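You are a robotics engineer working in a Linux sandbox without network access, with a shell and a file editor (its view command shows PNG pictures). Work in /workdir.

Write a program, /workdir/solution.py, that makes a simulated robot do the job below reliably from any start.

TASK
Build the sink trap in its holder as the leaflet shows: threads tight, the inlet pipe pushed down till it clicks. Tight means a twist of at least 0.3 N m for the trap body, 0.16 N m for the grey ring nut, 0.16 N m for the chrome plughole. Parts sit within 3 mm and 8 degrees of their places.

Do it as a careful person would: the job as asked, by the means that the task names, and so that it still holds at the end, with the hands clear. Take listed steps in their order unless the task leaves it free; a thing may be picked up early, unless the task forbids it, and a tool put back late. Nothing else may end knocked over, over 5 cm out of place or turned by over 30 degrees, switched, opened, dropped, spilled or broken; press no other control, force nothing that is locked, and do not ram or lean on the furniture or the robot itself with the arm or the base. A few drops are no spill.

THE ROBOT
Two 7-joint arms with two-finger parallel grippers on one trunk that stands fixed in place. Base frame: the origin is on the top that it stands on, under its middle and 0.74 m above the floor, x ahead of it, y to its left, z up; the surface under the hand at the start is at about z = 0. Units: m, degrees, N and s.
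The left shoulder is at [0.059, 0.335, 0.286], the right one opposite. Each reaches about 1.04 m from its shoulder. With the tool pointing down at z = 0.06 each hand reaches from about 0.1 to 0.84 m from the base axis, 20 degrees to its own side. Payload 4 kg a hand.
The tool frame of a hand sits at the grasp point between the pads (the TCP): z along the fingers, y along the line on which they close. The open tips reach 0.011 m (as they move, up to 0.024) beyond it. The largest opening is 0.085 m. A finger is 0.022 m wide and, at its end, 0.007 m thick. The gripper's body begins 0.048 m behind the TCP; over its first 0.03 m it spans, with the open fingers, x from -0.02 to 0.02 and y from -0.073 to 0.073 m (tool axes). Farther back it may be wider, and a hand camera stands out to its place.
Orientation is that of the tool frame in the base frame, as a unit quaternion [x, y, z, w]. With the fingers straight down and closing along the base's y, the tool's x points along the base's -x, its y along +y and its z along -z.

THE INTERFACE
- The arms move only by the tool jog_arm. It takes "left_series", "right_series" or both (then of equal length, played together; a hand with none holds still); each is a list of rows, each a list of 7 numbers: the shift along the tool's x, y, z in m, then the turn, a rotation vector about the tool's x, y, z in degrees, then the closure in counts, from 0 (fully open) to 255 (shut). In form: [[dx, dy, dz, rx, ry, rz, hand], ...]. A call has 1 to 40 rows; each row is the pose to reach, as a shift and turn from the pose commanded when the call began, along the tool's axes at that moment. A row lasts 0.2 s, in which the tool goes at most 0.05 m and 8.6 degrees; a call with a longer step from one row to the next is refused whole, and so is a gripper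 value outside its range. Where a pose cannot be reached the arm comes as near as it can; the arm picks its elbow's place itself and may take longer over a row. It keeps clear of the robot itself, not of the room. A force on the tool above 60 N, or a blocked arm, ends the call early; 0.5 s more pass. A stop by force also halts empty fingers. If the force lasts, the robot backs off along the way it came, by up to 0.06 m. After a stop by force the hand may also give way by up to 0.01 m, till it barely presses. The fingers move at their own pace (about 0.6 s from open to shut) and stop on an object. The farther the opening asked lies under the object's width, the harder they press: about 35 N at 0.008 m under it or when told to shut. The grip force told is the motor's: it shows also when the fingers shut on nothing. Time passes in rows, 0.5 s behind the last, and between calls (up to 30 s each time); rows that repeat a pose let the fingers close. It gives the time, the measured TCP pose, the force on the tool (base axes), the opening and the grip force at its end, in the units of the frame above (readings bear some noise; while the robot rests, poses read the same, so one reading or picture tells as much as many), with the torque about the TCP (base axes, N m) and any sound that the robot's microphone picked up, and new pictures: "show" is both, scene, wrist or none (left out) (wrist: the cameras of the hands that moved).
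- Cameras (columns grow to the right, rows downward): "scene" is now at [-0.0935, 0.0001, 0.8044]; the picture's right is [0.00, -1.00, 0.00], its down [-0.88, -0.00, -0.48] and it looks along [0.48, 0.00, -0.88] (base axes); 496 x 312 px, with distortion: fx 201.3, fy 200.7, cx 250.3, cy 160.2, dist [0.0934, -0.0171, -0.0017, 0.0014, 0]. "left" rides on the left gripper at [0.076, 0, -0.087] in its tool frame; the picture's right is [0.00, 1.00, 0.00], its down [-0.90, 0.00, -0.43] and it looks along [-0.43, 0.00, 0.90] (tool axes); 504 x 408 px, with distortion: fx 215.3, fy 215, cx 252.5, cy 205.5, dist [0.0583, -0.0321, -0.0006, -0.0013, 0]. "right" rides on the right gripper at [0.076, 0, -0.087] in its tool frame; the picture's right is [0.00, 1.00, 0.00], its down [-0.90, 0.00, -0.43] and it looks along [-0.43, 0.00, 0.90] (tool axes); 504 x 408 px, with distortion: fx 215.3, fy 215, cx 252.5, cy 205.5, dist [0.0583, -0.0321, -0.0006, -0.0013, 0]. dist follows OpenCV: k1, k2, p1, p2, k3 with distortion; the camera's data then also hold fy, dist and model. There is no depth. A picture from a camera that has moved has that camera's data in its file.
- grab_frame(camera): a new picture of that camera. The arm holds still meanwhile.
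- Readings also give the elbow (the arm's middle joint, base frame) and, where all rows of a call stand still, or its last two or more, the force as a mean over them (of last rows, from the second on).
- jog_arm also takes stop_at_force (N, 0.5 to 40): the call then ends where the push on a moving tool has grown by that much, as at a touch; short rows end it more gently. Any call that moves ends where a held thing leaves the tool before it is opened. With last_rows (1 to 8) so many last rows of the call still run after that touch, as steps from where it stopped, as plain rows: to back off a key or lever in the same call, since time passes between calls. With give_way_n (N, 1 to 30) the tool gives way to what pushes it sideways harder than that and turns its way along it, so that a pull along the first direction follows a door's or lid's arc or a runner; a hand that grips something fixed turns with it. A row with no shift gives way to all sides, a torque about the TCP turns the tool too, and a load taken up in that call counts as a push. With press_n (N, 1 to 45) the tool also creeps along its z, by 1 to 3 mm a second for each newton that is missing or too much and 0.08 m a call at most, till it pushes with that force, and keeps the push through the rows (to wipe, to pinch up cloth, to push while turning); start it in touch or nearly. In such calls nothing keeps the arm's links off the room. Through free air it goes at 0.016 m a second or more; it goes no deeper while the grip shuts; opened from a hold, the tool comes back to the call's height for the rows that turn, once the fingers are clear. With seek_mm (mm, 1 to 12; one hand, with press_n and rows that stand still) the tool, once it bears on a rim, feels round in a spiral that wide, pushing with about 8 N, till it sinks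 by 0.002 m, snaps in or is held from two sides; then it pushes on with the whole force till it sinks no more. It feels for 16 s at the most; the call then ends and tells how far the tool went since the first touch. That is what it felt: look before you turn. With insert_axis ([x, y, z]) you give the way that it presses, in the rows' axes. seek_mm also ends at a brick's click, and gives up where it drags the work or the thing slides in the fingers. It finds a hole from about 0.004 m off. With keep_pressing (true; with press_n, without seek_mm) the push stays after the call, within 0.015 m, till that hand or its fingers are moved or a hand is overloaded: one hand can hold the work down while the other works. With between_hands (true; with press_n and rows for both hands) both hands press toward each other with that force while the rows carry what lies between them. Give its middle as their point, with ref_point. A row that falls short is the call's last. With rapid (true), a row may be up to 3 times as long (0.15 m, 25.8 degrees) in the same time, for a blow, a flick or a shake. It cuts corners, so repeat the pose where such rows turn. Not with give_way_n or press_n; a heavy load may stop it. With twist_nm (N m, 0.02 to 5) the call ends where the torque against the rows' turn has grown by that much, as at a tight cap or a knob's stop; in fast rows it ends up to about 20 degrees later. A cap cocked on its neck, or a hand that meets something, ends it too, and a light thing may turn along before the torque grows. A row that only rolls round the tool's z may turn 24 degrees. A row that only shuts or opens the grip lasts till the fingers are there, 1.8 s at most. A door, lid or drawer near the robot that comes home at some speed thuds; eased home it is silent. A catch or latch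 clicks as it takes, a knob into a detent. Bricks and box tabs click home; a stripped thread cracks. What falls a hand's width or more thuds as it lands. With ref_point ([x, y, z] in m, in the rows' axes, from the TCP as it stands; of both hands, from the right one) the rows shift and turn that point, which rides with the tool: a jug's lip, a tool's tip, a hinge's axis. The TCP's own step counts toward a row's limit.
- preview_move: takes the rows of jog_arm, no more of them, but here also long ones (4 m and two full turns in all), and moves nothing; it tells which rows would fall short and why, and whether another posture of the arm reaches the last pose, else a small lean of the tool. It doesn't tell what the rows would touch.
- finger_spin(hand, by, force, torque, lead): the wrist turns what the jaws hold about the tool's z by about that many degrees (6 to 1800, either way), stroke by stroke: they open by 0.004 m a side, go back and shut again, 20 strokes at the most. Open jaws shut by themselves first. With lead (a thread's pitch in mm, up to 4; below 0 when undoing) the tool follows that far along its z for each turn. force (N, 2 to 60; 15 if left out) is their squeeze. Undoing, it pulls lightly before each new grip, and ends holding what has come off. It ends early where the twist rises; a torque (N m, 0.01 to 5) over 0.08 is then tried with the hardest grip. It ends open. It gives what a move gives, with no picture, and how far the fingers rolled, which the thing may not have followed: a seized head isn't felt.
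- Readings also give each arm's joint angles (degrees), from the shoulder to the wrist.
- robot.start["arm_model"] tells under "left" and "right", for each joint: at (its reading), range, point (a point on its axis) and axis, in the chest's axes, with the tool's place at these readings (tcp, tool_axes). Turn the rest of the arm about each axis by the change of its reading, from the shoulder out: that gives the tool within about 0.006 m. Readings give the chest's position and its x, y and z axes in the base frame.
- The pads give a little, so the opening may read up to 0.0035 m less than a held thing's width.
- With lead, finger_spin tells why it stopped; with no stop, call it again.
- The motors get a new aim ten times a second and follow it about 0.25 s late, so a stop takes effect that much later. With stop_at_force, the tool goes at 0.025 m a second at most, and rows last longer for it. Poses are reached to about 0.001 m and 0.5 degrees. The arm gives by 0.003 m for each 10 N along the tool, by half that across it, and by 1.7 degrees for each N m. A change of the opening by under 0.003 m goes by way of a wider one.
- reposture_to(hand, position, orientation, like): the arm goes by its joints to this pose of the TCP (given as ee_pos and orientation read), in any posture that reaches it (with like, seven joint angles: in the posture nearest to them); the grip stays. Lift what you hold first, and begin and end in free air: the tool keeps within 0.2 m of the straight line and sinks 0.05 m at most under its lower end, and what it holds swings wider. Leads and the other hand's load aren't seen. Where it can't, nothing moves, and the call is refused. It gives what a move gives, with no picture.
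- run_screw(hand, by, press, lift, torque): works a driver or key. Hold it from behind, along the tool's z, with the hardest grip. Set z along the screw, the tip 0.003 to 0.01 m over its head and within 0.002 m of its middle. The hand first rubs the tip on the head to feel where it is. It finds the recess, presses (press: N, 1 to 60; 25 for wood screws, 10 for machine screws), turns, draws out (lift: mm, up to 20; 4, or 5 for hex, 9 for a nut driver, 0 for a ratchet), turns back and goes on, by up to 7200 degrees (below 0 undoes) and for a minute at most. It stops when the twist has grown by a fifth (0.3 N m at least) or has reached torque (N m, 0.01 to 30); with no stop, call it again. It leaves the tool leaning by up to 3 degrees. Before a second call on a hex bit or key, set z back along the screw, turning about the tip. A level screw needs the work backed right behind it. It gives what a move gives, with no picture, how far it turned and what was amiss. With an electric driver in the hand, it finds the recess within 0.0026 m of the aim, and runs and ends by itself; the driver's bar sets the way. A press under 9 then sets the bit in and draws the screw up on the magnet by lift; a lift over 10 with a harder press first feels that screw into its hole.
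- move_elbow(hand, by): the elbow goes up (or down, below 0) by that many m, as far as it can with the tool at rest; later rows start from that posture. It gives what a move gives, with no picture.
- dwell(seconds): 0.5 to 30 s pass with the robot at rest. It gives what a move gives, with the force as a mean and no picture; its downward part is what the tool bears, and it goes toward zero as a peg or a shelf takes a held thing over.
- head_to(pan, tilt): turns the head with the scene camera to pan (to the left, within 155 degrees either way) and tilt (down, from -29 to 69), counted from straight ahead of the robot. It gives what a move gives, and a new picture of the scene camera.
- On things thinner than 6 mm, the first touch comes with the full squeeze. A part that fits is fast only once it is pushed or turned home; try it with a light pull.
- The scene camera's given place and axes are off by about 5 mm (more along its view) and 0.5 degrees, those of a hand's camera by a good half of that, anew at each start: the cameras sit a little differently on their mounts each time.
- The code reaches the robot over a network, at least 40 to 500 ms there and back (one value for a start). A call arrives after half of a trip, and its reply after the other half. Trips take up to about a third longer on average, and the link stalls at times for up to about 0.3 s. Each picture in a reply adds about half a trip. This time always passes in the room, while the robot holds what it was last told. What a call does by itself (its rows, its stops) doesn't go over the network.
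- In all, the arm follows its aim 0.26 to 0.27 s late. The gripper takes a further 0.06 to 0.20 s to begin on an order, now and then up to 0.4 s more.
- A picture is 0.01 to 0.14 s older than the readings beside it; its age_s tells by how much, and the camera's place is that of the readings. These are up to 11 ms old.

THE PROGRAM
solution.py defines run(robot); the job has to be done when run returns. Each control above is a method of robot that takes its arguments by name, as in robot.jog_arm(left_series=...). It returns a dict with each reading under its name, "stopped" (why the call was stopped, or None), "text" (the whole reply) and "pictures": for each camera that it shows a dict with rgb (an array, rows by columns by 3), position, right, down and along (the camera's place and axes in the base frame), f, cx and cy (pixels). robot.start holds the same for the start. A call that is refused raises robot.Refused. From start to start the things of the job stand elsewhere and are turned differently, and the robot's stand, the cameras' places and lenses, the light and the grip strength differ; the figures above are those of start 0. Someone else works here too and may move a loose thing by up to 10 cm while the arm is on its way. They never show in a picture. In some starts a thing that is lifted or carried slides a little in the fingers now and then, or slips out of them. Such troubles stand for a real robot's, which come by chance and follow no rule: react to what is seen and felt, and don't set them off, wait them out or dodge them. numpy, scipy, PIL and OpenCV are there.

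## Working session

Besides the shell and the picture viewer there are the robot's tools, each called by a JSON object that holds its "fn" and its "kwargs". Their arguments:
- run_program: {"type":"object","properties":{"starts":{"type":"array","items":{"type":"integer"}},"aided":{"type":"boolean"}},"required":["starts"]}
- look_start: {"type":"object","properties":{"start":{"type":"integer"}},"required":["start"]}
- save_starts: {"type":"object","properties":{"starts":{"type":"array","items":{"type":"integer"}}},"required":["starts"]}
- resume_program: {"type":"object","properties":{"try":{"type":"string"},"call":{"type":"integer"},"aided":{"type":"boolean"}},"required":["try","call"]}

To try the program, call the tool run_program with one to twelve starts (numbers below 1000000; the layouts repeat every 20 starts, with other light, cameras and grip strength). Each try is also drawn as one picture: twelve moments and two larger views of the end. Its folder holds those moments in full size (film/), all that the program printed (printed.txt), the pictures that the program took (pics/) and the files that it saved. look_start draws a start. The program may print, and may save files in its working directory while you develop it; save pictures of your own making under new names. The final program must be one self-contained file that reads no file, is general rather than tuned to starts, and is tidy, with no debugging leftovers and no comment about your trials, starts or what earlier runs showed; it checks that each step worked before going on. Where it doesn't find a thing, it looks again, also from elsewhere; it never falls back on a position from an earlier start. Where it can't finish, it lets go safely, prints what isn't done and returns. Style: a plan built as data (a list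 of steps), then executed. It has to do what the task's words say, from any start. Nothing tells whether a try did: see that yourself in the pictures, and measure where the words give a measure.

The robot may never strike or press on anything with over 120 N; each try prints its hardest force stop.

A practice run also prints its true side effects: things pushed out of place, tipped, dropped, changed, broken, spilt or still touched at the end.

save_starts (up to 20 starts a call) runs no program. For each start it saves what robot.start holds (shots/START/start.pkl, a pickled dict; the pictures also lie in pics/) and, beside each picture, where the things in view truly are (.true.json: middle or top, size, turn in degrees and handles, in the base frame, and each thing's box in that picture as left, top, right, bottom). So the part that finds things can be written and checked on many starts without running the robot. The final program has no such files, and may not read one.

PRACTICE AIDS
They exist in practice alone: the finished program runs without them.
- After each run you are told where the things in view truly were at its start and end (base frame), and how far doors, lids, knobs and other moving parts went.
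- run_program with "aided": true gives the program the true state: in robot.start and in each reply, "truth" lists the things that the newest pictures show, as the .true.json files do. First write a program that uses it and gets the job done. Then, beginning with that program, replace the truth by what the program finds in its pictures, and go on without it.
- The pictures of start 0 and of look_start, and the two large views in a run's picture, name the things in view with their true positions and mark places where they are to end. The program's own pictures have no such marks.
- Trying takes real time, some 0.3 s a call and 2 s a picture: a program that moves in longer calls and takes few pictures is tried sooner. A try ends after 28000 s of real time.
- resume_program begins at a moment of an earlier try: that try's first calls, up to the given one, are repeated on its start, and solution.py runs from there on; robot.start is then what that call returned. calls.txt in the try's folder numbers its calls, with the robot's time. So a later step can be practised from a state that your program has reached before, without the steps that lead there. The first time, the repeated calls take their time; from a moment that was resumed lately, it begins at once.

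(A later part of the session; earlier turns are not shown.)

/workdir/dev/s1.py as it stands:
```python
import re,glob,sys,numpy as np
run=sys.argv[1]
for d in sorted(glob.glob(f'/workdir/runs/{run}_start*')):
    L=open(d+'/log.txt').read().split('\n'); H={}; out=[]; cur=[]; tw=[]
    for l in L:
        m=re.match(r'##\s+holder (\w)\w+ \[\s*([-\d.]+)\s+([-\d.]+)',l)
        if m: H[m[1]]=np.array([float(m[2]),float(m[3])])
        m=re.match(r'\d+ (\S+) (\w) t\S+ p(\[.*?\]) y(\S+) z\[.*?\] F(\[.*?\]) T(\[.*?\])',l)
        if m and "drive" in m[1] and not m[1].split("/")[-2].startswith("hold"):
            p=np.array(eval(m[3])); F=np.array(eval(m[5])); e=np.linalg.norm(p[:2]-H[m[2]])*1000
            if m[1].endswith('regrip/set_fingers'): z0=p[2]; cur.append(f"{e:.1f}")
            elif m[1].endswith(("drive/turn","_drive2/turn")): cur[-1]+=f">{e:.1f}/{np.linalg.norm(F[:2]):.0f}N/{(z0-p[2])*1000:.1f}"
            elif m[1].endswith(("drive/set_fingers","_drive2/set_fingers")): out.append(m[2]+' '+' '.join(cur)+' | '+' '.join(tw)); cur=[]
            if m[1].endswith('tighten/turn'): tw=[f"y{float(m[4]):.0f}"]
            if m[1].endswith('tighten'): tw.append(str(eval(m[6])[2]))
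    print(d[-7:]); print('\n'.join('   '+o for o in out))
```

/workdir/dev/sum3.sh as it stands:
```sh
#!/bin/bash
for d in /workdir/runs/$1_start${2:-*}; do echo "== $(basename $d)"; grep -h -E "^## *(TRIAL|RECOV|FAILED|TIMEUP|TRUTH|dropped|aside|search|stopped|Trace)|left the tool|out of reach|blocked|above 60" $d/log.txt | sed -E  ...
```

```bash
cd /workdir; python3 dev/s1.py 040 | cut -c1-200; for s in 32 33; do grep -E "hold_pipe|into_pipe/(move|set_f|trav)|seen chrome" runs/040_start$s/log.txt | sed -E 's/screw\/drive_into_pipe\///' | cut -c1-250; echo; done
```

```text
start32
   l 0.6>0.1/2N/1.2 0.6>0.2/2N/1.2 0.2>0.2/2N/1.2 | 
   l 0.3>0.2/1N/0.4 0.2 0.9 | y127 0.07 0.04 0.07 0.04 0.02 0.06 0.02 0.05 0.05 0.09 0.11 0.0 0.04 0.03 0.1 0.18 0.25 0.32 0.42 0.39 0.5
   r 0.3>0.6/0N/1.0 0.7>0.5/2N/1.1 1.0>0.6/1N/1.1 | y127 0.07 0.04 0.07 0.04 0.02 0.06 0.02 0.05 0.05 0.09 0.11 0.0 0.04 0.03 0.1 0.18 0.25 0.32 0.42 0.39 0.5
   r 0.3>0.7/2N/1.0 0.4 0.1 | y-90 0.15 0.16 0.22 0.22 0.24 0.24 0.26 0.3 0.38
   r 0.1>0.2/2N/1.3 0.1>0.4/0N/1.3 0.5>0.7/2N/1.5 | y-90 0.15 0.16 0.22 0.22 0.24 0.24 0.26 0.3 0.38
start33
   r 0.6>0.7/2N/0.8 0.9>0.4/3N/0.9 1.3>0.5/1N/1.4 | 
   r 0.6>1.1/1N/1.0 0.4 0.6 | y-99 0.19 0.28 0.39 0.4 0.44 0.53
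   l 0.4>0.8/2N/0.8 0.3>0.3/2N/1.0 0.5>0.2/2N/1.1 | y-99 0.19 0.28 0.39 0.4 0.44 0.53
   l 0.5>0.4/1N/1.2 0.4>0.1/1N/0.5 0.4 | y127 0.0 0.04 0.04 0.01 0.01 0.07 0.14 0.16 0.19 0.22 0.27 0.26 0.29 0.26 0.29 0.36
   r 0.8>1.1/3N/1.3 0.7>1.2/2N/1.2 0.9>0.8/2N/1.4 | y127 0.0 0.04 0.04 0.01 0.01 0.07 0.14 0.16 0.19 0.22 0.27 0.26 0.29 0.26 0.29 0.36
start34
   l 0.8>0.2/2N/1.2 0.3>0.9/1N/1.1 0.8>0.9/2N/0.9 | 
   l 0.3>1.1/2N/1.5 0.4>0.1/0N/0.5 0.7 | y125 0.03 0.03 0.09 0.07 0.04 0.03 0.07 0.1 0.03 0.02 0.02 0.06 0.07 0.08 0.03 0.02 0.05 0.03 0.13 0.23 0.26 0.36 0.32 0.42 0.53
   l 0.5>0.6/1N/1.1 0.8>1.3/2N/1.3 0.2>0.4/1N/0.7 | y125 0.03 0.03 0.09 0.07 0.04 0.03 0.07 0.1 0.03 0.02 0.02 0.06 0.07 0.08 0.03 0.02 0.05 0.03 0.13 0.23 0.26 0.36 0.32 0.42 0.53
   l 0.6>1.1/2N/1.1 0.9>0.6/1N/0.5 1.4 | y125 0.02 0.05 0.12 0.13 0.18 0.2 0.2 0.24 0.26 0.26 0.32
   r 0.6>1.5/3N/1.3 0.9>0.8/4N/1.8 0.6>0.7/3N/1.5 | y125 0.02 0.05 0.12 0.13 0.18 0.2 0.2 0.24 0.26 0.26 0.32
   r 1.2>0.9/4N/1.7 1.4>0.6/4N/1.6 1.2 | y-114 0.18 0.21 0.2 0.2 0.29
start36
   l 0.6>0.1/1N/1.3 0.6>0.6/1N/1.1 0.8>1.0/3N/1.3 | 
   l 1.0>1.2/2N/0.9 0.3 0.3 | y133 0.04 0.05 0.0 0.03 0.08 0.15 0.25 0.31 0.38 0.45 0.49
   r 0.9>0.8/1N/0.9 0.3>1.3/1N/1.2 0.7>1.0/2N/0.8 | y133 0.04 0.05 0.0 0.03 0.08 0.15 0.25 0.31 0.38 0.45 0.49
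   r 0.7>1.2/2N/1.2 0.9>0.4/2N/0.2 0.4 0.8 | y-34 0.23 0.28 0.28 0.29 0.27 0.34
   r 0.3>0.3/2N/1.6 0.4>0.3/3N/1.9 0.4>0.5/2N/1.3 | y-34 0.23 0.28 0.28 0.29 0.27 0.34
   r 0.6>2.2/5N/1.6 0.6>0.8/1N/0.5 0.1 | y-132 0.0 0.01 0.04 0.03 0.02 0.06 0.05 0.04 0.03 0.06 0.02 0.06 0.0 0.03 0.03 0.07 0.03 0.04 0.04 0.04 0.12 0.14 0.17 0.18 0.19 0.2 0.22 0.26 0.26 0.32
start37
   l 0.4>0.6/2N/1.2 0.7>1.3/1N/1.2 0.5>0.8/2N/1.3 | 
   l 0.4>0.9/1N/1.3 0.5>0.6/1N/0.5 0.8 | y133 0.06 0.03 0.04 0.08 0.08 0.08 0.07 0.07 0.05 0.04 0.07 0.05 0.03 0.09 0.09 0.14 0.24 0.32 0.38 0.43 0.48 0.55
   r 0.5>0.6/2N/0.8 0.4>0.8/3N/1.2 0.7>0.4/3N/0.8 | y133 0.06 0.03 0.04 0.08 0.08 0.08 0.07 0.07 0.05 0.04 0.07 0.05 0.03 0.09 0.09 0.14 0.24 0.32 0.38 0.43 0.48 0.55
   r 0.7>1.1/2N/0.8 0.2 0.2 | y-132 0.03 0.06 0.08 0.14 0.19 0.2 0.2 0.25 0.25 0.3 0.31
   r 0.4>0.7/3N/1.4 0.9>0.5/2N/1.3 0.6>0.4/3N/1.5 | y-132 0.03 0.06 0.08 0.14 0.19 0.2 0.2 0.25 0.25 0.3 0.31
   r 0.5>0.3/4N/1.3 0.4>0.5/4N/1.4 0.4>0.5/3N/0.1 0.8 | y-50 0.12 0.2 0.19 0.24 0.28 0.22 0.32
start38
   r 0.1>0.6/2N/1.0 0.4>0.3/2N/1.3 0.4>0.9/1N/1.6 | 
   r 0.4>0.8/0N/0.7 0.4 0.4 | y-137 0.03 0.08 0.15 0.24 0.34 0.38 0.41 0.46 0.5
   l 0.6>0.2/1N/0.8 0.3>0.6/3N/1.1 0.2>0.5/2N/0.9 | y-137 0.03 0.08 0.15 0.24 0.34 0.38 0.41 0.46 0.5
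   l 0.4>0.3/1N/0.9 0.2 0.2 | y-160 0.15 0.17 0.22 0.23 0.25 0.27 0.29 0.31
   r 0.2>1.1/3N/1.3 0.4>1.7/4N/1.2 0.3>1.6/4N/1.4 | y-160 0.15 0.17 0.22 0.23 0.25 0.27 0.29 0.31
   r 0.6>1.0/4N/1.4 0.2>1.1/2N/1.2 0.3 | y-123 0.17 0.19 0.13 0.26 0.24 0.21 0.29
##    seen chrome plughole [0.2 0.4 0.7] 0.7 0.0 0.79
432 hold_pipe/use/park/travel/rise/move r t881.1 p[0.3688, -0.1302, 0.2985] y-96.6 z[-0.  -0.2] F[0.3, 0.6, -1.0] T[0.03, -0.01, 0.0] g0.0854/0.2 J[-1, 13, -42, 97, 9, 74, 40] 
433 hold_pipe/use/park/travel/go/move r t885.4 p[0.2503, -0.6193, 0.3603] y-149.9 z[-0.3  0.1] F[0.0, 0.7, -0.5] T[-0.01, 0.03, 0.0] g0.0854/0.1 J[-58, 5, -2, 92, 0, 84, 87] 
434 hold_pipe/use/park/reposture r t886.6 p[0.2503, -0.6202, 0.3605] y-149.9 z[0.2 0.1] F[0.2, 0.1, -0.1] T[-0.04, -0.01, 0.01] g0.0854/0.0 J[-58, 5, -2, 92, 0, 84, 87] 
435 hold_pipe/travel/go/move l t892.9 p[0.3687, -0.0451, 0.3014] y-90.0 z[  0.1 -52. ] F[0.4, 0.7, 0.1] T[0.0, 0.0, -0.01] g0.0702/0.1 J[1, 20, -20, 124, -86, 53, -41] 
436 hold_pipe/settle/move l t895.0 p[0.3665, -0.0441, 0.1467] y-89.9 z[  0.1 -57.3] F[0.0, 0.2, -0.9] T[0.02, 0.0, 0.02] g0.0702/0.0 J[1, 67, -13, 127, -99, 78, 15] 
437 hold_pipe/settle/move l t896.1 p[0.3683, -0.0453, 0.1457] y-90.1 z[ -0.1 -57.3] F[0.2, -0.6, -0.7] T[-0.01, 0.0, 0.01] g0.0702/0.0 J[1, 67, -13, 126, -100, 78, 15] 
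438 hold_pipe/move l t899.9 p[0.3679, -0.1247, 0.1454] y-90.1 z[ -0.1 -57.3] F[-0.6, -0.2, 0.0] T[-0.04, 0.02, -0.01] g0.0702/0.1 J[10, 68, -19, 122, -111, 75, 14] 
439 hold_pipe/settle/move l t901.0 p[0.3677, -0.1229, 0.1461] y-90.0 z[  0.  -57.3] F[0.1, 0.5, 0.3] T[0.0, 0.01, 0.01] g0.0702/0.0 J[10, 68, -19, 122, -111, 75, 14] 
440 hold_pipe/set_fingers l t902.8 p[0.3678, -0.1228, 0.1462] y-90.1 z[ -0.1 -57.3] F[0.3, 0.3, 0.8] T[0.0, -0.01, 0.01] g0.048/34.3 J[10, 68, -19, 122, -111, 75, 14] 
441 hold_pipe l t904.0 p[0.368, -0.1233, 0.1463] y-87.2 z[  2.8 -57.2] F[-1.0, -1.3, -0.9] T[-0.19, 0.05, -0.05] g0.048/34.2 J[11, 69, -20, 124, -115, 77, 18] 
442 travel/go/move r t908.4 p[0.3678, -0.1301, 0.2977] y-43.6 z[-0.2 -0.3] F[-0.5, 0.1, 0.6] T[0.03, 0.02, -0.02] g0.0854/0.2 J[-2, 14, -43, 97, 10, 74, 93] 
456 set_fingers l t952.5 p[0.3683, -0.1229, 0.1463] y-87.2 z[  2.8 -57.2] F[0.1, 0.1, 0.3] T[-0.02, -0.02, 0.01] g0.0699/0.0 J[10, 68, -20, 124, -115, 76, 18] 
457 move l t954.0 p[0.3664, -0.0451, 0.147] y-90.1 z[ -0.1 -57.3] F[-0.8, -0.6, 0.3] T[0.0, 0.01, 0.0] g0.0699/0.1 J[1, 68, -14, 127, -100, 79, 15] 
461 move l t964.3 p[0.3685, -0.0457, 0.2987] y-89.5 z[  0.5 -52. ] F[0.4, -0.5, -0.3] T[0.03, -0.02, -0.01] g0.0699/0.0 J[4, 20, -16, 125, -87, 54, -40] 
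462 travel/go/move l t968.5 p[0.3683, -0.1293, 0.3003] y173.5 z[0.2 0.2] F[-0.1, 0.1, -0.2] T[-0.01, 0.04, -0.02] g0.0699/0.1 J[50, 35, -12, 59, 7, 86, -54] 
##    seen chrome plughole [-0.6  1.   2.7] 3.1 -0.1 0.78
467 hold_pipe/rise/move l t976.1 p[0.3694, -0.1321, 0.3003] y73.7 z[0.1 0.1] F[0.2, 0.2, -0.8] T[-0.01, 0.02, -0.01] g0.0855/0.1 J[40, 39, -35, 58, 21, 89, 37] 
468 hold_pipe/travel/go/move l t978.8 p[0.3698, -0.1043, 0.3023] y136.7 z[-14.5  13.2] F[-0.4, 0.0, -0.7] T[-0.02, -0.02, -0.02] g0.0702/0.0 J[49, 52, -14, 31, 5, 117, -14] left hand out of reach, approached as far as the arm can: row 10 (row 10: joi
469 hold_pipe/settle/move l t979.7 p[0.3709, -0.1027, 0.3008] y138.7 z[-15.5  13.2] F[-0.9, 0.2, 0.7] T[0.0, 0.0, 0.01] g0.0702/0.1 J[48, 52, -14, 31, 5, 118, -16] left hand out of reach, approached as far as the arm can: row 1 (row 1: joint 6 at its
470 hold_pipe/settle/move l t980.6 p[0.3696, -0.1008, 0.2977] y140.9 z[-16.3  12.9] F[0.3, 0.5, -0.1] T[0.0, 0.01, -0.02] g0.0702/0.1 J[48, 52, -14, 32, 4, 117, -18] left hand out of reach, approached as far as the arm can: row 1 (row 1: joint 6 at i
471 hold_pipe/settle/move l t981.6 p[0.3701, -0.0998, 0.2956] y143.7 z[-17.7  12.5] F[-0.1, 0.6, 0.5] T[-0.02, 0.04, 0.0] g0.0702/0.0 J[47, 52, -13, 32, 3, 118, -20] left hand out of reach, approached as far as the arm can: row 1 (row 1: joint 6 at i
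472 hold_pipe/move l t982.5 p[0.3704, -0.099, 0.2936] y145.3 z[-18.5  12. ] F[-0.1, 0.3, -0.1] T[0.05, 0.01, 0.02] g0.0702/0.1 J[47, 52, -13, 32, 2, 117, -22] left hand out of reach, approached as far as the arm can: row 1 (row 1: joint 6 at its end 
473 hold_pipe/settle/move l t983.4 p[0.3696, -0.0987, 0.2919] y146.7 z[-19.2  12.1] F[0.8, -0.3, -0.6] T[0.02, -0.02, -0.03] g0.0702/0.1 J[47, 53, -13, 32, 1, 118, -23] left hand out of reach, approached as far as the arm can: row 1 (row 1: joint 6 a
474 hold_pipe/settle/move l t984.3 p[0.3702, -0.1002, 0.2905] y149.1 z[-20.4  11.2] F[-0.3, -0.4, 0.6] T[-0.02, 0.03, 0.01] g0.0702/0.0 J[45, 53, -17, 32, 2, 118, -26] left hand out of reach, approached as far as the arm can: row 1 (row 1: joint 6 at
475 hold_pipe/settle/move l t985.2 p[0.3707, -0.1001, 0.2882] y151.7 z[-21.3  10.9] F[0.5, 0.4, 0.0] T[0.03, -0.02, -0.01] g0.0702/0.1 J[44, 54, -20, 31, 3, 118, -29] left hand out of reach, approached as far as the arm can: row 1 (row 1: joint 6 at 
476 hold_pipe/set_fingers l t986.7 p[0.3707, -0.1001, 0.2883] y151.6 z[-21.2  10.9] F[0.6, -0.2, 0.0] T[0.02, 0.01, 0.04] g0.0391/0.0 J[44, 54, -20, 31, 3, 118, -29] 

##    seen chrome plughole [-0.4 -0.5  0.3] 1.4 0.3 0.79
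491 hold_pipe/use/park/travel/rise/move r t1078.8 p[0.3678, -0.1308, 0.3008] y163.4 z[-0.1  0.4] F[0.4, 0.0, 0.0] T[-0.02, 0.0, 0.01] g0.0852/0.0 J[22, 10, -12, 98, 2, 73, -51] 
492 hold_pipe/use/park/travel/go/move r t1083.1 p[0.25, -0.6182, 0.3584] y-150.3 z[ 0.1 -0.1] F[0.1, 0.1, 0.1] T[0.0, -0.01, -0.01] g0.0852/0.1 J[-38, 4, 20, 93, -2, 83, 88] 
493 hold_pipe/use/park/reposture r t1084.8 p[0.2501, -0.6205, 0.3604] y-149.9 z[ 0.2 -0.2] F[-0.9, 0.9, 1.2] T[0.01, -0.01, -0.02] g0.0852/0.0 J[-55, 5, 2, 92, 0, 83, 87] 
494 hold_pipe/travel/go/move l t1091.1 p[0.3661, -0.0447, 0.3015] y-90.0 z[ -0.1 -52. ] F[-0.5, 0.1, -0.2] T[-0.04, -0.01, 0.01] g0.0703/0.1 J[6, 19, -14, 125, -86, 55, -41] 
495 hold_pipe/settle/move l t1093.2 p[0.3693, -0.0457, 0.1471] y-90.0 z[  0.  -57.3] F[0.3, -0.1, 0.5] T[0.03, -0.01, 0.02] g0.0703/0.0 J[4, 67, -10, 126, -100, 82, 14] 
496 hold_pipe/settle/move l t1094.2 p[0.3682, -0.0449, 0.1459] y-89.9 z[  0.1 -57.3] F[-0.3, 0.5, -0.6] T[0.02, -0.01, 0.05] g0.0703/0.1 J[4, 67, -9, 127, -100, 83, 14] 
497 hold_pipe/move l t1098.1 p[0.3689, -0.1232, 0.1455] y-90.0 z[  0.  -57.3] F[1.1, 0.3, 0.2] T[0.02, -0.01, -0.04] g0.0703/0.1 J[13, 67, -15, 122, -111, 79, 13] 
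498 hold_pipe/settle/move l t1099.2 p[0.3691, -0.123, 0.1464] y-89.9 z[  0.1 -57.3] F[-0.3, -0.9, -0.4] T[0.04, -0.02, 0.03] g0.0703/0.0 J[13, 67, -15, 122, -111, 79, 13] 
499 hold_pipe/set_fingers l t1100.9 p[0.3684, -0.1227, 0.1463] y-90.0 z[ -0.  -57.3] F[-0.2, 0.9, 1.2] T[0.02, 0.07, -0.01] g0.0484/35.5 J[13, 67, -15, 122, -111, 79, 13] 
500 hold_pipe l t1102.2 p[0.3685, -0.1222, 0.1463] y-86.8 z[  3.1 -57.2] F[-0.9, -0.6, -0.5] T[-0.02, 0.01, -0.02] g0.0484/35.3 J[13, 68, -16, 125, -116, 80, 16] 
501 travel/go/move r t1106.5 p[0.3673, -0.1283, 0.3007] y-43.4 z[-0.2  0.1] F[-0.6, 0.6, -1.0] T[0.02, -0.01, -0.01] g0.0852/0.2 J[-1, 13, -42, 96, 9, 74, 94] 
515 set_fingers l t1150.9 p[0.3683, -0.1223, 0.1466] y-87.0 z[  3.  -57.2] F[0.1, 0.7, 0.4] T[0.01, 0.02, 0.0] g0.0702/0.1 J[13, 68, -16, 125, -116, 80, 16] 
516 move l t1152.4 p[0.3683, -0.0448, 0.1464] y-90.1 z[ -0.1 -57.3] F[-0.1, 0.1, 0.2] T[-0.03, -0.04, -0.02] g0.0702/0.0 J[4, 66, -10, 126, -100, 82, 14] 
520 move l t1162.9 p[0.3687, -0.0466, 0.3006] y-90.2 z[ -0.1 -52. ] F[0.0, 0.2, -0.2] T[-0.02, -0.02, -0.02] g0.0702/0.0 J[9, 20, -10, 124, -87, 57, -41] 
521 travel/go/move l t1167.0 p[0.3661, -0.1289, 0.2999] y173.6 z[ 0.1 -0. ] F[-0.3, 1.1, -0.7] T[0.01, -0.01, 0.02] g0.0702/0.1 J[52, 35, -8, 60, 5, 86, -53] 
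##    seen chrome plughole [0.2 0.5 3.3] 1.7 0.1 0.77
526 hold_pipe/rise/move l t1174.9 p[0.3681, -0.1297, 0.3009] y73.6 z[0. 0.] F[-0.4, -0.2, -0.6] T[0.01, -0.01, 0.0] g0.0852/0.0 J[41, 38, -32, 58, 19, 88, 38] 
527 hold_pipe/travel/go/move l t1177.6 p[0.3708, -0.0992, 0.3003] y138.6 z[-15.4  13.5] F[-0.4, 0.6, 0.1] T[0.02, 0.01, -0.01] g0.0705/0.1 J[49, 52, -12, 32, 4, 118, -15] left hand out of reach, approached as far as the arm can: row 10 (row 10: joint
528 hold_pipe/settle/move l t1178.5 p[0.3701, -0.0985, 0.298] y140.7 z[-16.4  13. ] F[-1.5, -0.9, 0.0] T[-0.02, 0.07, -0.01] g0.0705/0.1 J[48, 51, -12, 33, 3, 117, -17] left hand out of reach, approached as far as the arm can: row 1 (row 1: joint 6 a
529 hold_pipe/settle/move l t1179.5 p[0.37, -0.0974, 0.2958] y142.6 z[-17.4  13.1] F[0.2, 0.4, -0.5] T[-0.03, 0.0, 0.02] g0.0705/0.0 J[48, 52, -12, 32, 2, 118, -19] left hand out of reach, approached as far as the arm can: row 1 (row 1: joint 6 at it
530 hold_pipe/settle/move l t1180.4 p[0.3711, -0.0966, 0.2935] y145.1 z[-18.5  12.4] F[0.5, -0.8, -0.1] T[0.01, -0.05, 0.02] g0.0705/0.1 J[46, 52, -16, 32, 4, 117, -22] left hand out of reach, approached as far as the arm can: row 1 (row 1: joint 6 a
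531 hold_pipe/move l t1181.3 p[0.3709, -0.0965, 0.2923] y147.3 z[-19.6  11.7] F[-0.4, -0.6, -0.1] T[-0.01, -0.01, 0.03] g0.0705/0.1 J[45, 53, -16, 32, 3, 117, -24] left hand out of reach, approached as far as the arm can: row 1 (row 1: joint 6 at its
532 hold_pipe/settle/move l t1182.3 p[0.3708, -0.0965, 0.2898] y149.8 z[-20.8  11.2] F[-0.3, -0.4, -0.1] T[0.01, 0.0, 0.01] g0.0705/0.0 J[45, 53, -16, 32, 2, 117, -26] left hand out of reach, approached as far as the arm can: row 1 (row 1: joint 6 at
533 hold_pipe/settle/move l t1183.2 p[0.3703, -0.0967, 0.2877] y151.9 z[-21.6  11.1] F[0.3, -0.3, -0.4] T[0.01, -0.01, 0.0] g0.0705/0.0 J[44, 54, -19, 32, 3, 118, -29] left hand out of reach, approached as far as the arm can: row 1 (row 1: joint 6 at
534 hold_pipe/settle/move l t1184.2 p[0.3722, -0.0983, 0.2865] y155.5 z[-23.2   9.7] F[-0.3, -0.2, 0.4] T[-0.03, 0.01, 0.01] g0.0705/0.1 J[42, 55, -25, 31, 5, 118, -34] left hand out of reach, approached as far as the arm can: row 1 (row 1: joint 6 a
535 hold_pipe/set_fingers l t1185.9 p[0.3722, -0.0982, 0.2863] y155.5 z[-23.2   9.7] F[-0.1, -0.5, 0.2] T[-0.03, 0.04, 0.0] g0.0382/0.1 J[42, 55, -25, 31, 5, 118, -34] 
```

```bash
cd /workdir && grep -A400 "seen chrome plughole" runs/040_start36/log.txt | sed -E 's/screw\/drive_into_pipe\///; s/ J\[[^]]*\]//' | grep -v -E "^## +(twist|stroke)|park" | awk '/seen chrome/{n++} n>=2' | cut -c1-190
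```

```text
##    seen chrome plughole [-0.8  0.2  2.9] 2.6 -0.1 0.8
514 hold_pipe/rise/move l t1044.4 p[0.366, -0.0316, 0.2978] y80.4 z[-0.2  0. ] F[-0.2, 1.4, -0.2] T[0.03, -0.01, -0.01] g0.0851/0.0 
515 hold_pipe/travel/go/move l t1050.6 p[0.37, 0.0564, 0.3007] y-89.8 z[  0.1 -51.9] F[0.0, 0.0, -0.4] T[0.0, -0.01, -0.01] g0.0703/0.0 
516 hold_pipe/settle/move l t1052.4 p[0.369, 0.0544, 0.1477] y-89.9 z[  0.1 -57.3] F[-0.7, 0.0, 0.1] T[0.0, 0.01, 0.05] g0.0703/0.1 
517 hold_pipe/settle/move l t1053.4 p[0.3678, 0.0557, 0.147] y-89.9 z[  0.1 -57.3] F[0.5, 0.9, 0.1] T[-0.01, 0.03, 0.01] g0.0703/0.0 
518 hold_pipe/move l t1057.2 p[0.3683, -0.023, 0.1455] y-90.0 z[ -0.  -57.3] F[0.1, 0.0, -0.3] T[-0.03, 0.0, -0.02] g0.0703/0.1 
519 hold_pipe/settle/move l t1058.2 p[0.368, -0.0224, 0.1464] y-90.0 z[ -0.  -57.3] F[0.0, 0.1, -0.1] T[0.0, -0.02, 0.01] g0.0703/0.0 
520 hold_pipe/set_fingers l t1059.8 p[0.368, -0.0224, 0.1464] y-89.9 z[  0.1 -57.3] F[-0.3, 0.3, 0.8] T[0.0, 0.0, 0.03] g0.0483/32.8 
521 hold_pipe l t1061.0 p[0.3673, -0.022, 0.1464] y-88.0 z[  2.  -57.3] F[1.9, -0.7, 0.0] T[-0.05, -0.11, -0.47] g0.0483/33.0 
522 travel/go/move r t1066.4 p[0.3654, -0.0282, 0.2975] y-32.3 z[-0.1 -0.1] F[-0.1, 0.2, -0.4] T[0.02, -0.02, -0.01] g0.0717/0.1 
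523 _drive2/drive/regrip/swing r t1070.0 p[0.3706, -0.0342, 0.1841] y-32.3 z[-0.1 -0.1] F[0.4, 0.1, -0.6] T[-0.02, -0.02, -0.02] g0.0717/0.0 
524 _drive2/drive/regrip/settle/move r t1071.0 p[0.3689, -0.031, 0.1821] y-32.3 z[-0.1 -0.1] F[1.1, 0.2, -0.5] T[-0.01, 0.0, -0.03] g0.0717/0.1 
525 _drive2/drive/regrip/set_fingers r t1072.3 p[0.369, -0.031, 0.1821] y-32.7 z[-0.1  0. ] F[-1.4, 0.6, 0.4] T[0.03, -0.01, 0.05] g0.0589/34.1 
526 _drive2/drive/turn r t1078.3 p[0.3673, -0.0288, 0.1805] y121.7 z[-0.1  0.2] F[-3.7, 3.3, 3.6] T[0.17, -0.04, 0.02] g0.0589/34.5 
527 _drive2/drive/regrip/swing r t1084.0 p[0.3691, -0.0311, 0.1796] y-32.7 z[-0.1 -0.1] F[0.0, -0.7, 0.2] T[0.03, -0.04, -0.02] g0.0719/0.1 
528 _drive2/drive/regrip/settle/move r t1085.0 p[0.368, -0.03, 0.182] y-32.7 z[-0.1  0. ] F[1.0, 0.8, 0.6] T[0.0, -0.07, 0.0] g0.0719/0.0 
529 _drive2/drive/regrip/set_fingers r t1086.4 p[0.368, -0.0302, 0.182] y-32.7 z[-0.1 -0.1] F[-0.3, -0.2, -0.7] T[-0.02, 0.03, 0.06] g0.0588/34.6 
530 _drive2/drive/turn r t1088.3 p[0.3678, -0.0303, 0.1815] y-83.5 z[-0.2 -0. ] F[-0.5, -1.3, 4.2] T[0.01, 0.02, 0.06] g0.0588/34.5 
531 _drive2/drive/regrip/swing r t1091.3 p[0.3692, -0.0309, 0.1784] y-32.3 z[-0.1  0.1] F[0.1, -0.6, -1.1] T[-0.01, -0.01, 0.03] g0.072/0.0 
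532 _drive2/drive/regrip/settle/move r t1092.3 p[0.3685, -0.0307, 0.1814] y-32.3 z[0.1 0.2] F[0.5, -0.6, 0.0] T[0.0, 0.06, 0.0] g0.072/0.2 
533 _drive2/drive/regrip/set_fingers r t1093.7 p[0.3686, -0.0305, 0.1815] y-32.3 z[0.1 0.2] F[0.8, 0.7, -0.6] T[0.09, 0.02, 0.04] g0.0589/34.2 
534 _drive2/drive/tighten/turn r t1102.3 p[0.367, -0.0302, 0.1808] y-132.4 z[-0.  -0.3] F[-1.9, -2.1, -0.7] T[-0.06, -0.03, 0.08] g0.0589/33.7 
535 _drive2/drive/tighten r t1103.5 p[0.3671, -0.0305, 0.1808] y-136.6 z[-0.  -0.3] F[-3.4, -0.6, 0.2] T[-0.03, -0.04, 0.0] g0.0589/33.9 
536 _drive2/drive/tighten r t1104.7 p[0.3671, -0.0305, 0.1807] y-140.2 z[-0.  -0.3] F[-2.7, -1.3, -0.4] T[-0.03, -0.02, 0.01] g0.0589/33.9 
537 _drive2/drive/tighten r t1105.9 p[0.3667, -0.0304, 0.1807] y-144.5 z[-0.1 -0.3] F[-2.1, -0.6, 0.6] T[0.0, -0.04, 0.04] g0.0589/33.8 
538 _drive2/drive/tighten r t1107.1 p[0.367, -0.0305, 0.1806] y-148.3 z[-0.1 -0.1] F[-2.2, -0.1, -0.6] T[0.02, 0.05, 0.03] g0.0589/33.9 
539 _drive2/drive/tighten r t1108.3 p[0.3668, -0.03, 0.1806] y-152.2 z[ 0.1 -0.3] F[-2.5, -1.4, -0.8] T[0.0, 0.08, 0.02] g0.0589/34.0 
540 _drive2/drive/tighten r t1109.5 p[0.3669, -0.0302, 0.1806] y-156.5 z[-0.2 -0.3] F[-2.6, 0.9, -0.4] T[0.05, 0.03, 0.06] g0.0589/33.8 
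541 _drive2/drive/tighten r t1110.7 p[0.3668, -0.0302, 0.1806] y-160.5 z[-0.2 -0.2] F[-2.6, 0.3, 0.4] T[0.04, -0.03, 0.05] g0.0589/34.0 
542 _drive2/drive/tighten r t1111.9 p[0.3668, -0.0301, 0.1806] y-164.5 z[-0.1 -0.1] F[-3.1, -0.1, -0.5] T[0.0, 0.03, 0.04] g0.0589/33.7 
543 _drive2/drive/tighten r t1113.1 p[0.3668, -0.03, 0.1806] y-168.5 z[-0.2 -0.1] F[-2.4, -0.3, 0.9] T[0.01, 0.01, 0.03] g0.0589/33.6 
544 _drive2/drive/tighten r t1114.3 p[0.3669, -0.0299, 0.1806] y-172.4 z[-0.2 -0.1] F[-3.1, -0.3, 0.2] T[0.04, 0.01, 0.06] g0.0589/34.0 
545 _drive2/drive/tighten r t1115.5 p[0.3667, -0.0301, 0.1805] y-176.6 z[0. 0.] F[-3.4, 2.0, -0.3] T[0.02, 0.01, 0.02] g0.0589/34.0 
546 _drive2/drive/tighten r t1116.7 p[0.3669, -0.03, 0.1805] y179.5 z[-0.1  0. ] F[-3.5, 0.5, 0.7] T[0.01, 0.03, 0.06] g0.0589/34.1 
547 _drive2/drive/tighten r t1117.9 p[0.3665, -0.0302, 0.1805] y175.5 z[-0.1  0.1] F[-1.2, 0.5, -0.2] T[0.03, -0.05, 0.0] g0.0589/34.2 
548 _drive2/drive/tighten r t1119.1 p[0.3667, -0.0301, 0.1805] y171.5 z[-0.2  0.1] F[-3.2, 1.8, 0.2] T[-0.01, 0.06, 0.03] g0.0589/33.8 
549 _drive2/drive/tighten r t1120.2 p[0.3667, -0.0304, 0.1805] y167.8 z[-0.1  0.2] F[-3.1, 2.3, 0.6] T[0.03, 0.02, 0.03] g0.0589/33.6 
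550 _drive2/drive/tighten r t1121.4 p[0.3669, -0.0301, 0.1805] y163.7 z[-0.2  0.1] F[-3.2, 1.6, -0.1] T[0.04, 0.05, 0.07] g0.0589/33.8 
551 _drive2/drive/tighten r t1122.7 p[0.3667, -0.0302, 0.1805] y159.9 z[-0.1  0.2] F[-1.9, 2.2, 0.3] T[0.03, 0.0, 0.03] g0.0589/34.7 
552 _drive2/drive/tighten r t1123.8 p[0.3673, -0.0293, 0.1814] y155.5 z[-0.1  0. ] F[-2.8, 0.4, 0.4] T[-0.05, 0.05, 0.04] g0.0589/34.1 heard: pop
553 _drive2/drive/tighten r t1125.0 p[0.367, -0.0292, 0.1814] y151.6 z[-0.2  0.1] F[-2.8, 0.2, -0.3] T[0.0, 0.03, 0.04] g0.0589/33.8 
554 _drive2/drive/tighten r t1126.2 p[0.3668, -0.0291, 0.1813] y147.5 z[0.1 0.1] F[-2.4, 0.8, -0.7] T[0.02, 0.07, 0.04] g0.0589/34.4 
555 _drive2/drive/tighten r t1127.4 p[0.3672, -0.0289, 0.1812] y143.9 z[-0.1  0. ] F[-2.6, 0.6, -0.6] T[-0.02, 0.03, 0.12] g0.0589/34.1 
556 _drive2/drive/tighten r t1129.4 p[0.3664, -0.0298, 0.1813] y139.8 z[-0.1  0.1] F[-2.3, 2.2, -2.0] T[0.02, -0.05, 0.14] g0.0589/33.5 
557 _drive2/drive/tighten r t1130.6 p[0.3666, -0.0296, 0.1814] y137.9 z[-0.2  0.1] F[-2.7, 1.1, -1.8] T[0.0, 0.0, 0.17] g0.0589/34.0 
558 _drive2/drive/tighten r t1131.8 p[0.3674, -0.0293, 0.1814] y135.8 z[-0.1  0. ] F[-3.5, 1.9, -2.0] T[0.04, 0.04, 0.18] g0.0589/34.1 
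559 _drive2/drive/tighten r t1133.0 p[0.367, -0.0294, 0.1814] y133.8 z[0.  0.1] F[-2.3, 1.6, -2.0] T[0.0, 0.11, 0.19] g0.0589/34.2 
560 _drive2/drive/tighten r t1134.2 p[0.3674, -0.0297, 0.1814] y132.0 z[-0.2  0.2] F[-3.5, 2.6, -2.8] T[0.04, 0.0, 0.2] g0.0589/34.0 
561 _drive2/drive/tighten r t1135.3 p[0.3676, -0.0294, 0.1814] y130.2 z[-0.2 -0.1] F[-5.2, 2.2, -0.8] T[0.17, 0.0, 0.22] g0.0589/34.1 
562 _drive2/drive/tighten r t1136.5 p[0.367, -0.0294, 0.1814] y128.2 z[-0.1  0.1] F[-1.6, 2.3, -1.7] T[0.04, -0.02, 0.26] g0.0589/33.9 
563 _drive2/drive/tighten r t1137.7 p[0.367, -0.0296, 0.1811] y126.1 z[-0.2  0.2] F[-2.8, 1.9, -0.3] T[0.05, -0.12, 0.26] g0.0589/33.7 
564 _drive2/drive/tighten r t1138.9 p[0.367, -0.0292, 0.181] y123.9 z[ 0.1 -0.1] F[-2.5, 1.5, 0.5] T[0.04, 0.0, 0.32] g0.0589/34.2 
565 _drive2/drive/set_fingers r t1140.9 p[0.3685, -0.0295, 0.1817] y123.5 z[ 0.1 -0.1] F[1.1, -0.7, -0.8] T[-0.02, 0.03, 0.02] g0.0719/0.1 
566 set_fingers l t1142.1 p[0.3673, -0.0219, 0.1467] y-87.1 z[  2.9 -57.2] F[-0.9, 0.3, 0.1] T[-0.04, 0.0, -0.01] g0.0708/0.1 
567 move l t1143.5 p[0.3685, 0.0539, 0.146] y-89.9 z[  0.1 -57.3] F[0.3, -0.3, -0.1] T[0.0, 0.01, 0.01] g0.0708/0.1 
571 move l t1154.7 p[0.3646, 0.0573, 0.3008] y-89.6 z[  0.4 -51.9] F[-0.6, -0.4, -0.2] T[0.04, 0.0, -0.04] g0.0708/0.0 
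572 travel/go/move l t1158.5 p[0.3722, -0.0317, 0.2997] y-179.8 z[0.3 0. ] F[0.4, 0.7, 0.5] T[0.0, -0.01, -0.02] g0.0708/0.2 
573 latch/regrip/swing l t1161.9 p[0.3691, -0.029, 0.1827] y-179.8 z[0.3 0. ] F[-0.8, 0.0, 0.2] T[0.01, 0.0, -0.01] g0.0728/0.0 
574 latch/regrip/settle/move l t1162.9 p[0.3691, -0.03, 0.1813] y-179.8 z[-0.2 -0. ] F[-0.6, -0.2, -1.3] T[0.01, 0.02, -0.01] g0.0728/0.1 
575 latch/regrip/set_fingers l t1164.5 p[0.369, -0.0299, 0.1805] y-179.8 z[-0.2 -0. ] F[-1.1, 0.2, -0.3] T[0.01, 0.02, 0.01] g0.0583/34.4 
576 latch l t1165.9 p[0.3695, -0.0302, 0.1791] y-179.8 z[-0.2  0.1] F[-1.3, 0.1, 6.2] T[0.05, 0.09, -0.02] g0.0583/34.6 
577 latch l t1167.3 p[0.3697, -0.0304, 0.1791] y-179.8 z[-0.2  0.1] F[-1.4, 1.6, 8.6] T[0.12, 0.04, -0.01] g0.0583/34.6 
578 latch l t1168.7 p[0.3697, -0.0307, 0.1787] y-179.9 z[ 0.  -0.3] F[-0.9, 1.3, 11.3] T[0.03, 0.04, -0.03] g0.0583/34.2 
579 latch l t1170.1 p[0.3698, -0.0312, 0.1768] y-179.9 z[ 0.1 -0.3] F[-0.8, 1.5, 13.5] T[-0.03, 0.07, -0.08] g0.0583/33.9 
580 latch l t1171.5 p[0.3702, -0.0316, 0.1718] y-179.9 z[ 0.1 -0.3] F[-0.3, 1.2, 15.3] T[0.02, 0.03, -0.11] g0.0578/32.9 
581 latch/set_fingers l t1173.1 p[0.3701, -0.0314, 0.1719] y-179.9 z[ 0.1 -0.2] F[0.0, 0.1, 0.2] T[-0.03, 0.03, 0.02] g0.0723/0.1 
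## stopped because the inlet pipe does not click; not done: screw in the chrome plughole; put in the blue stopper
```

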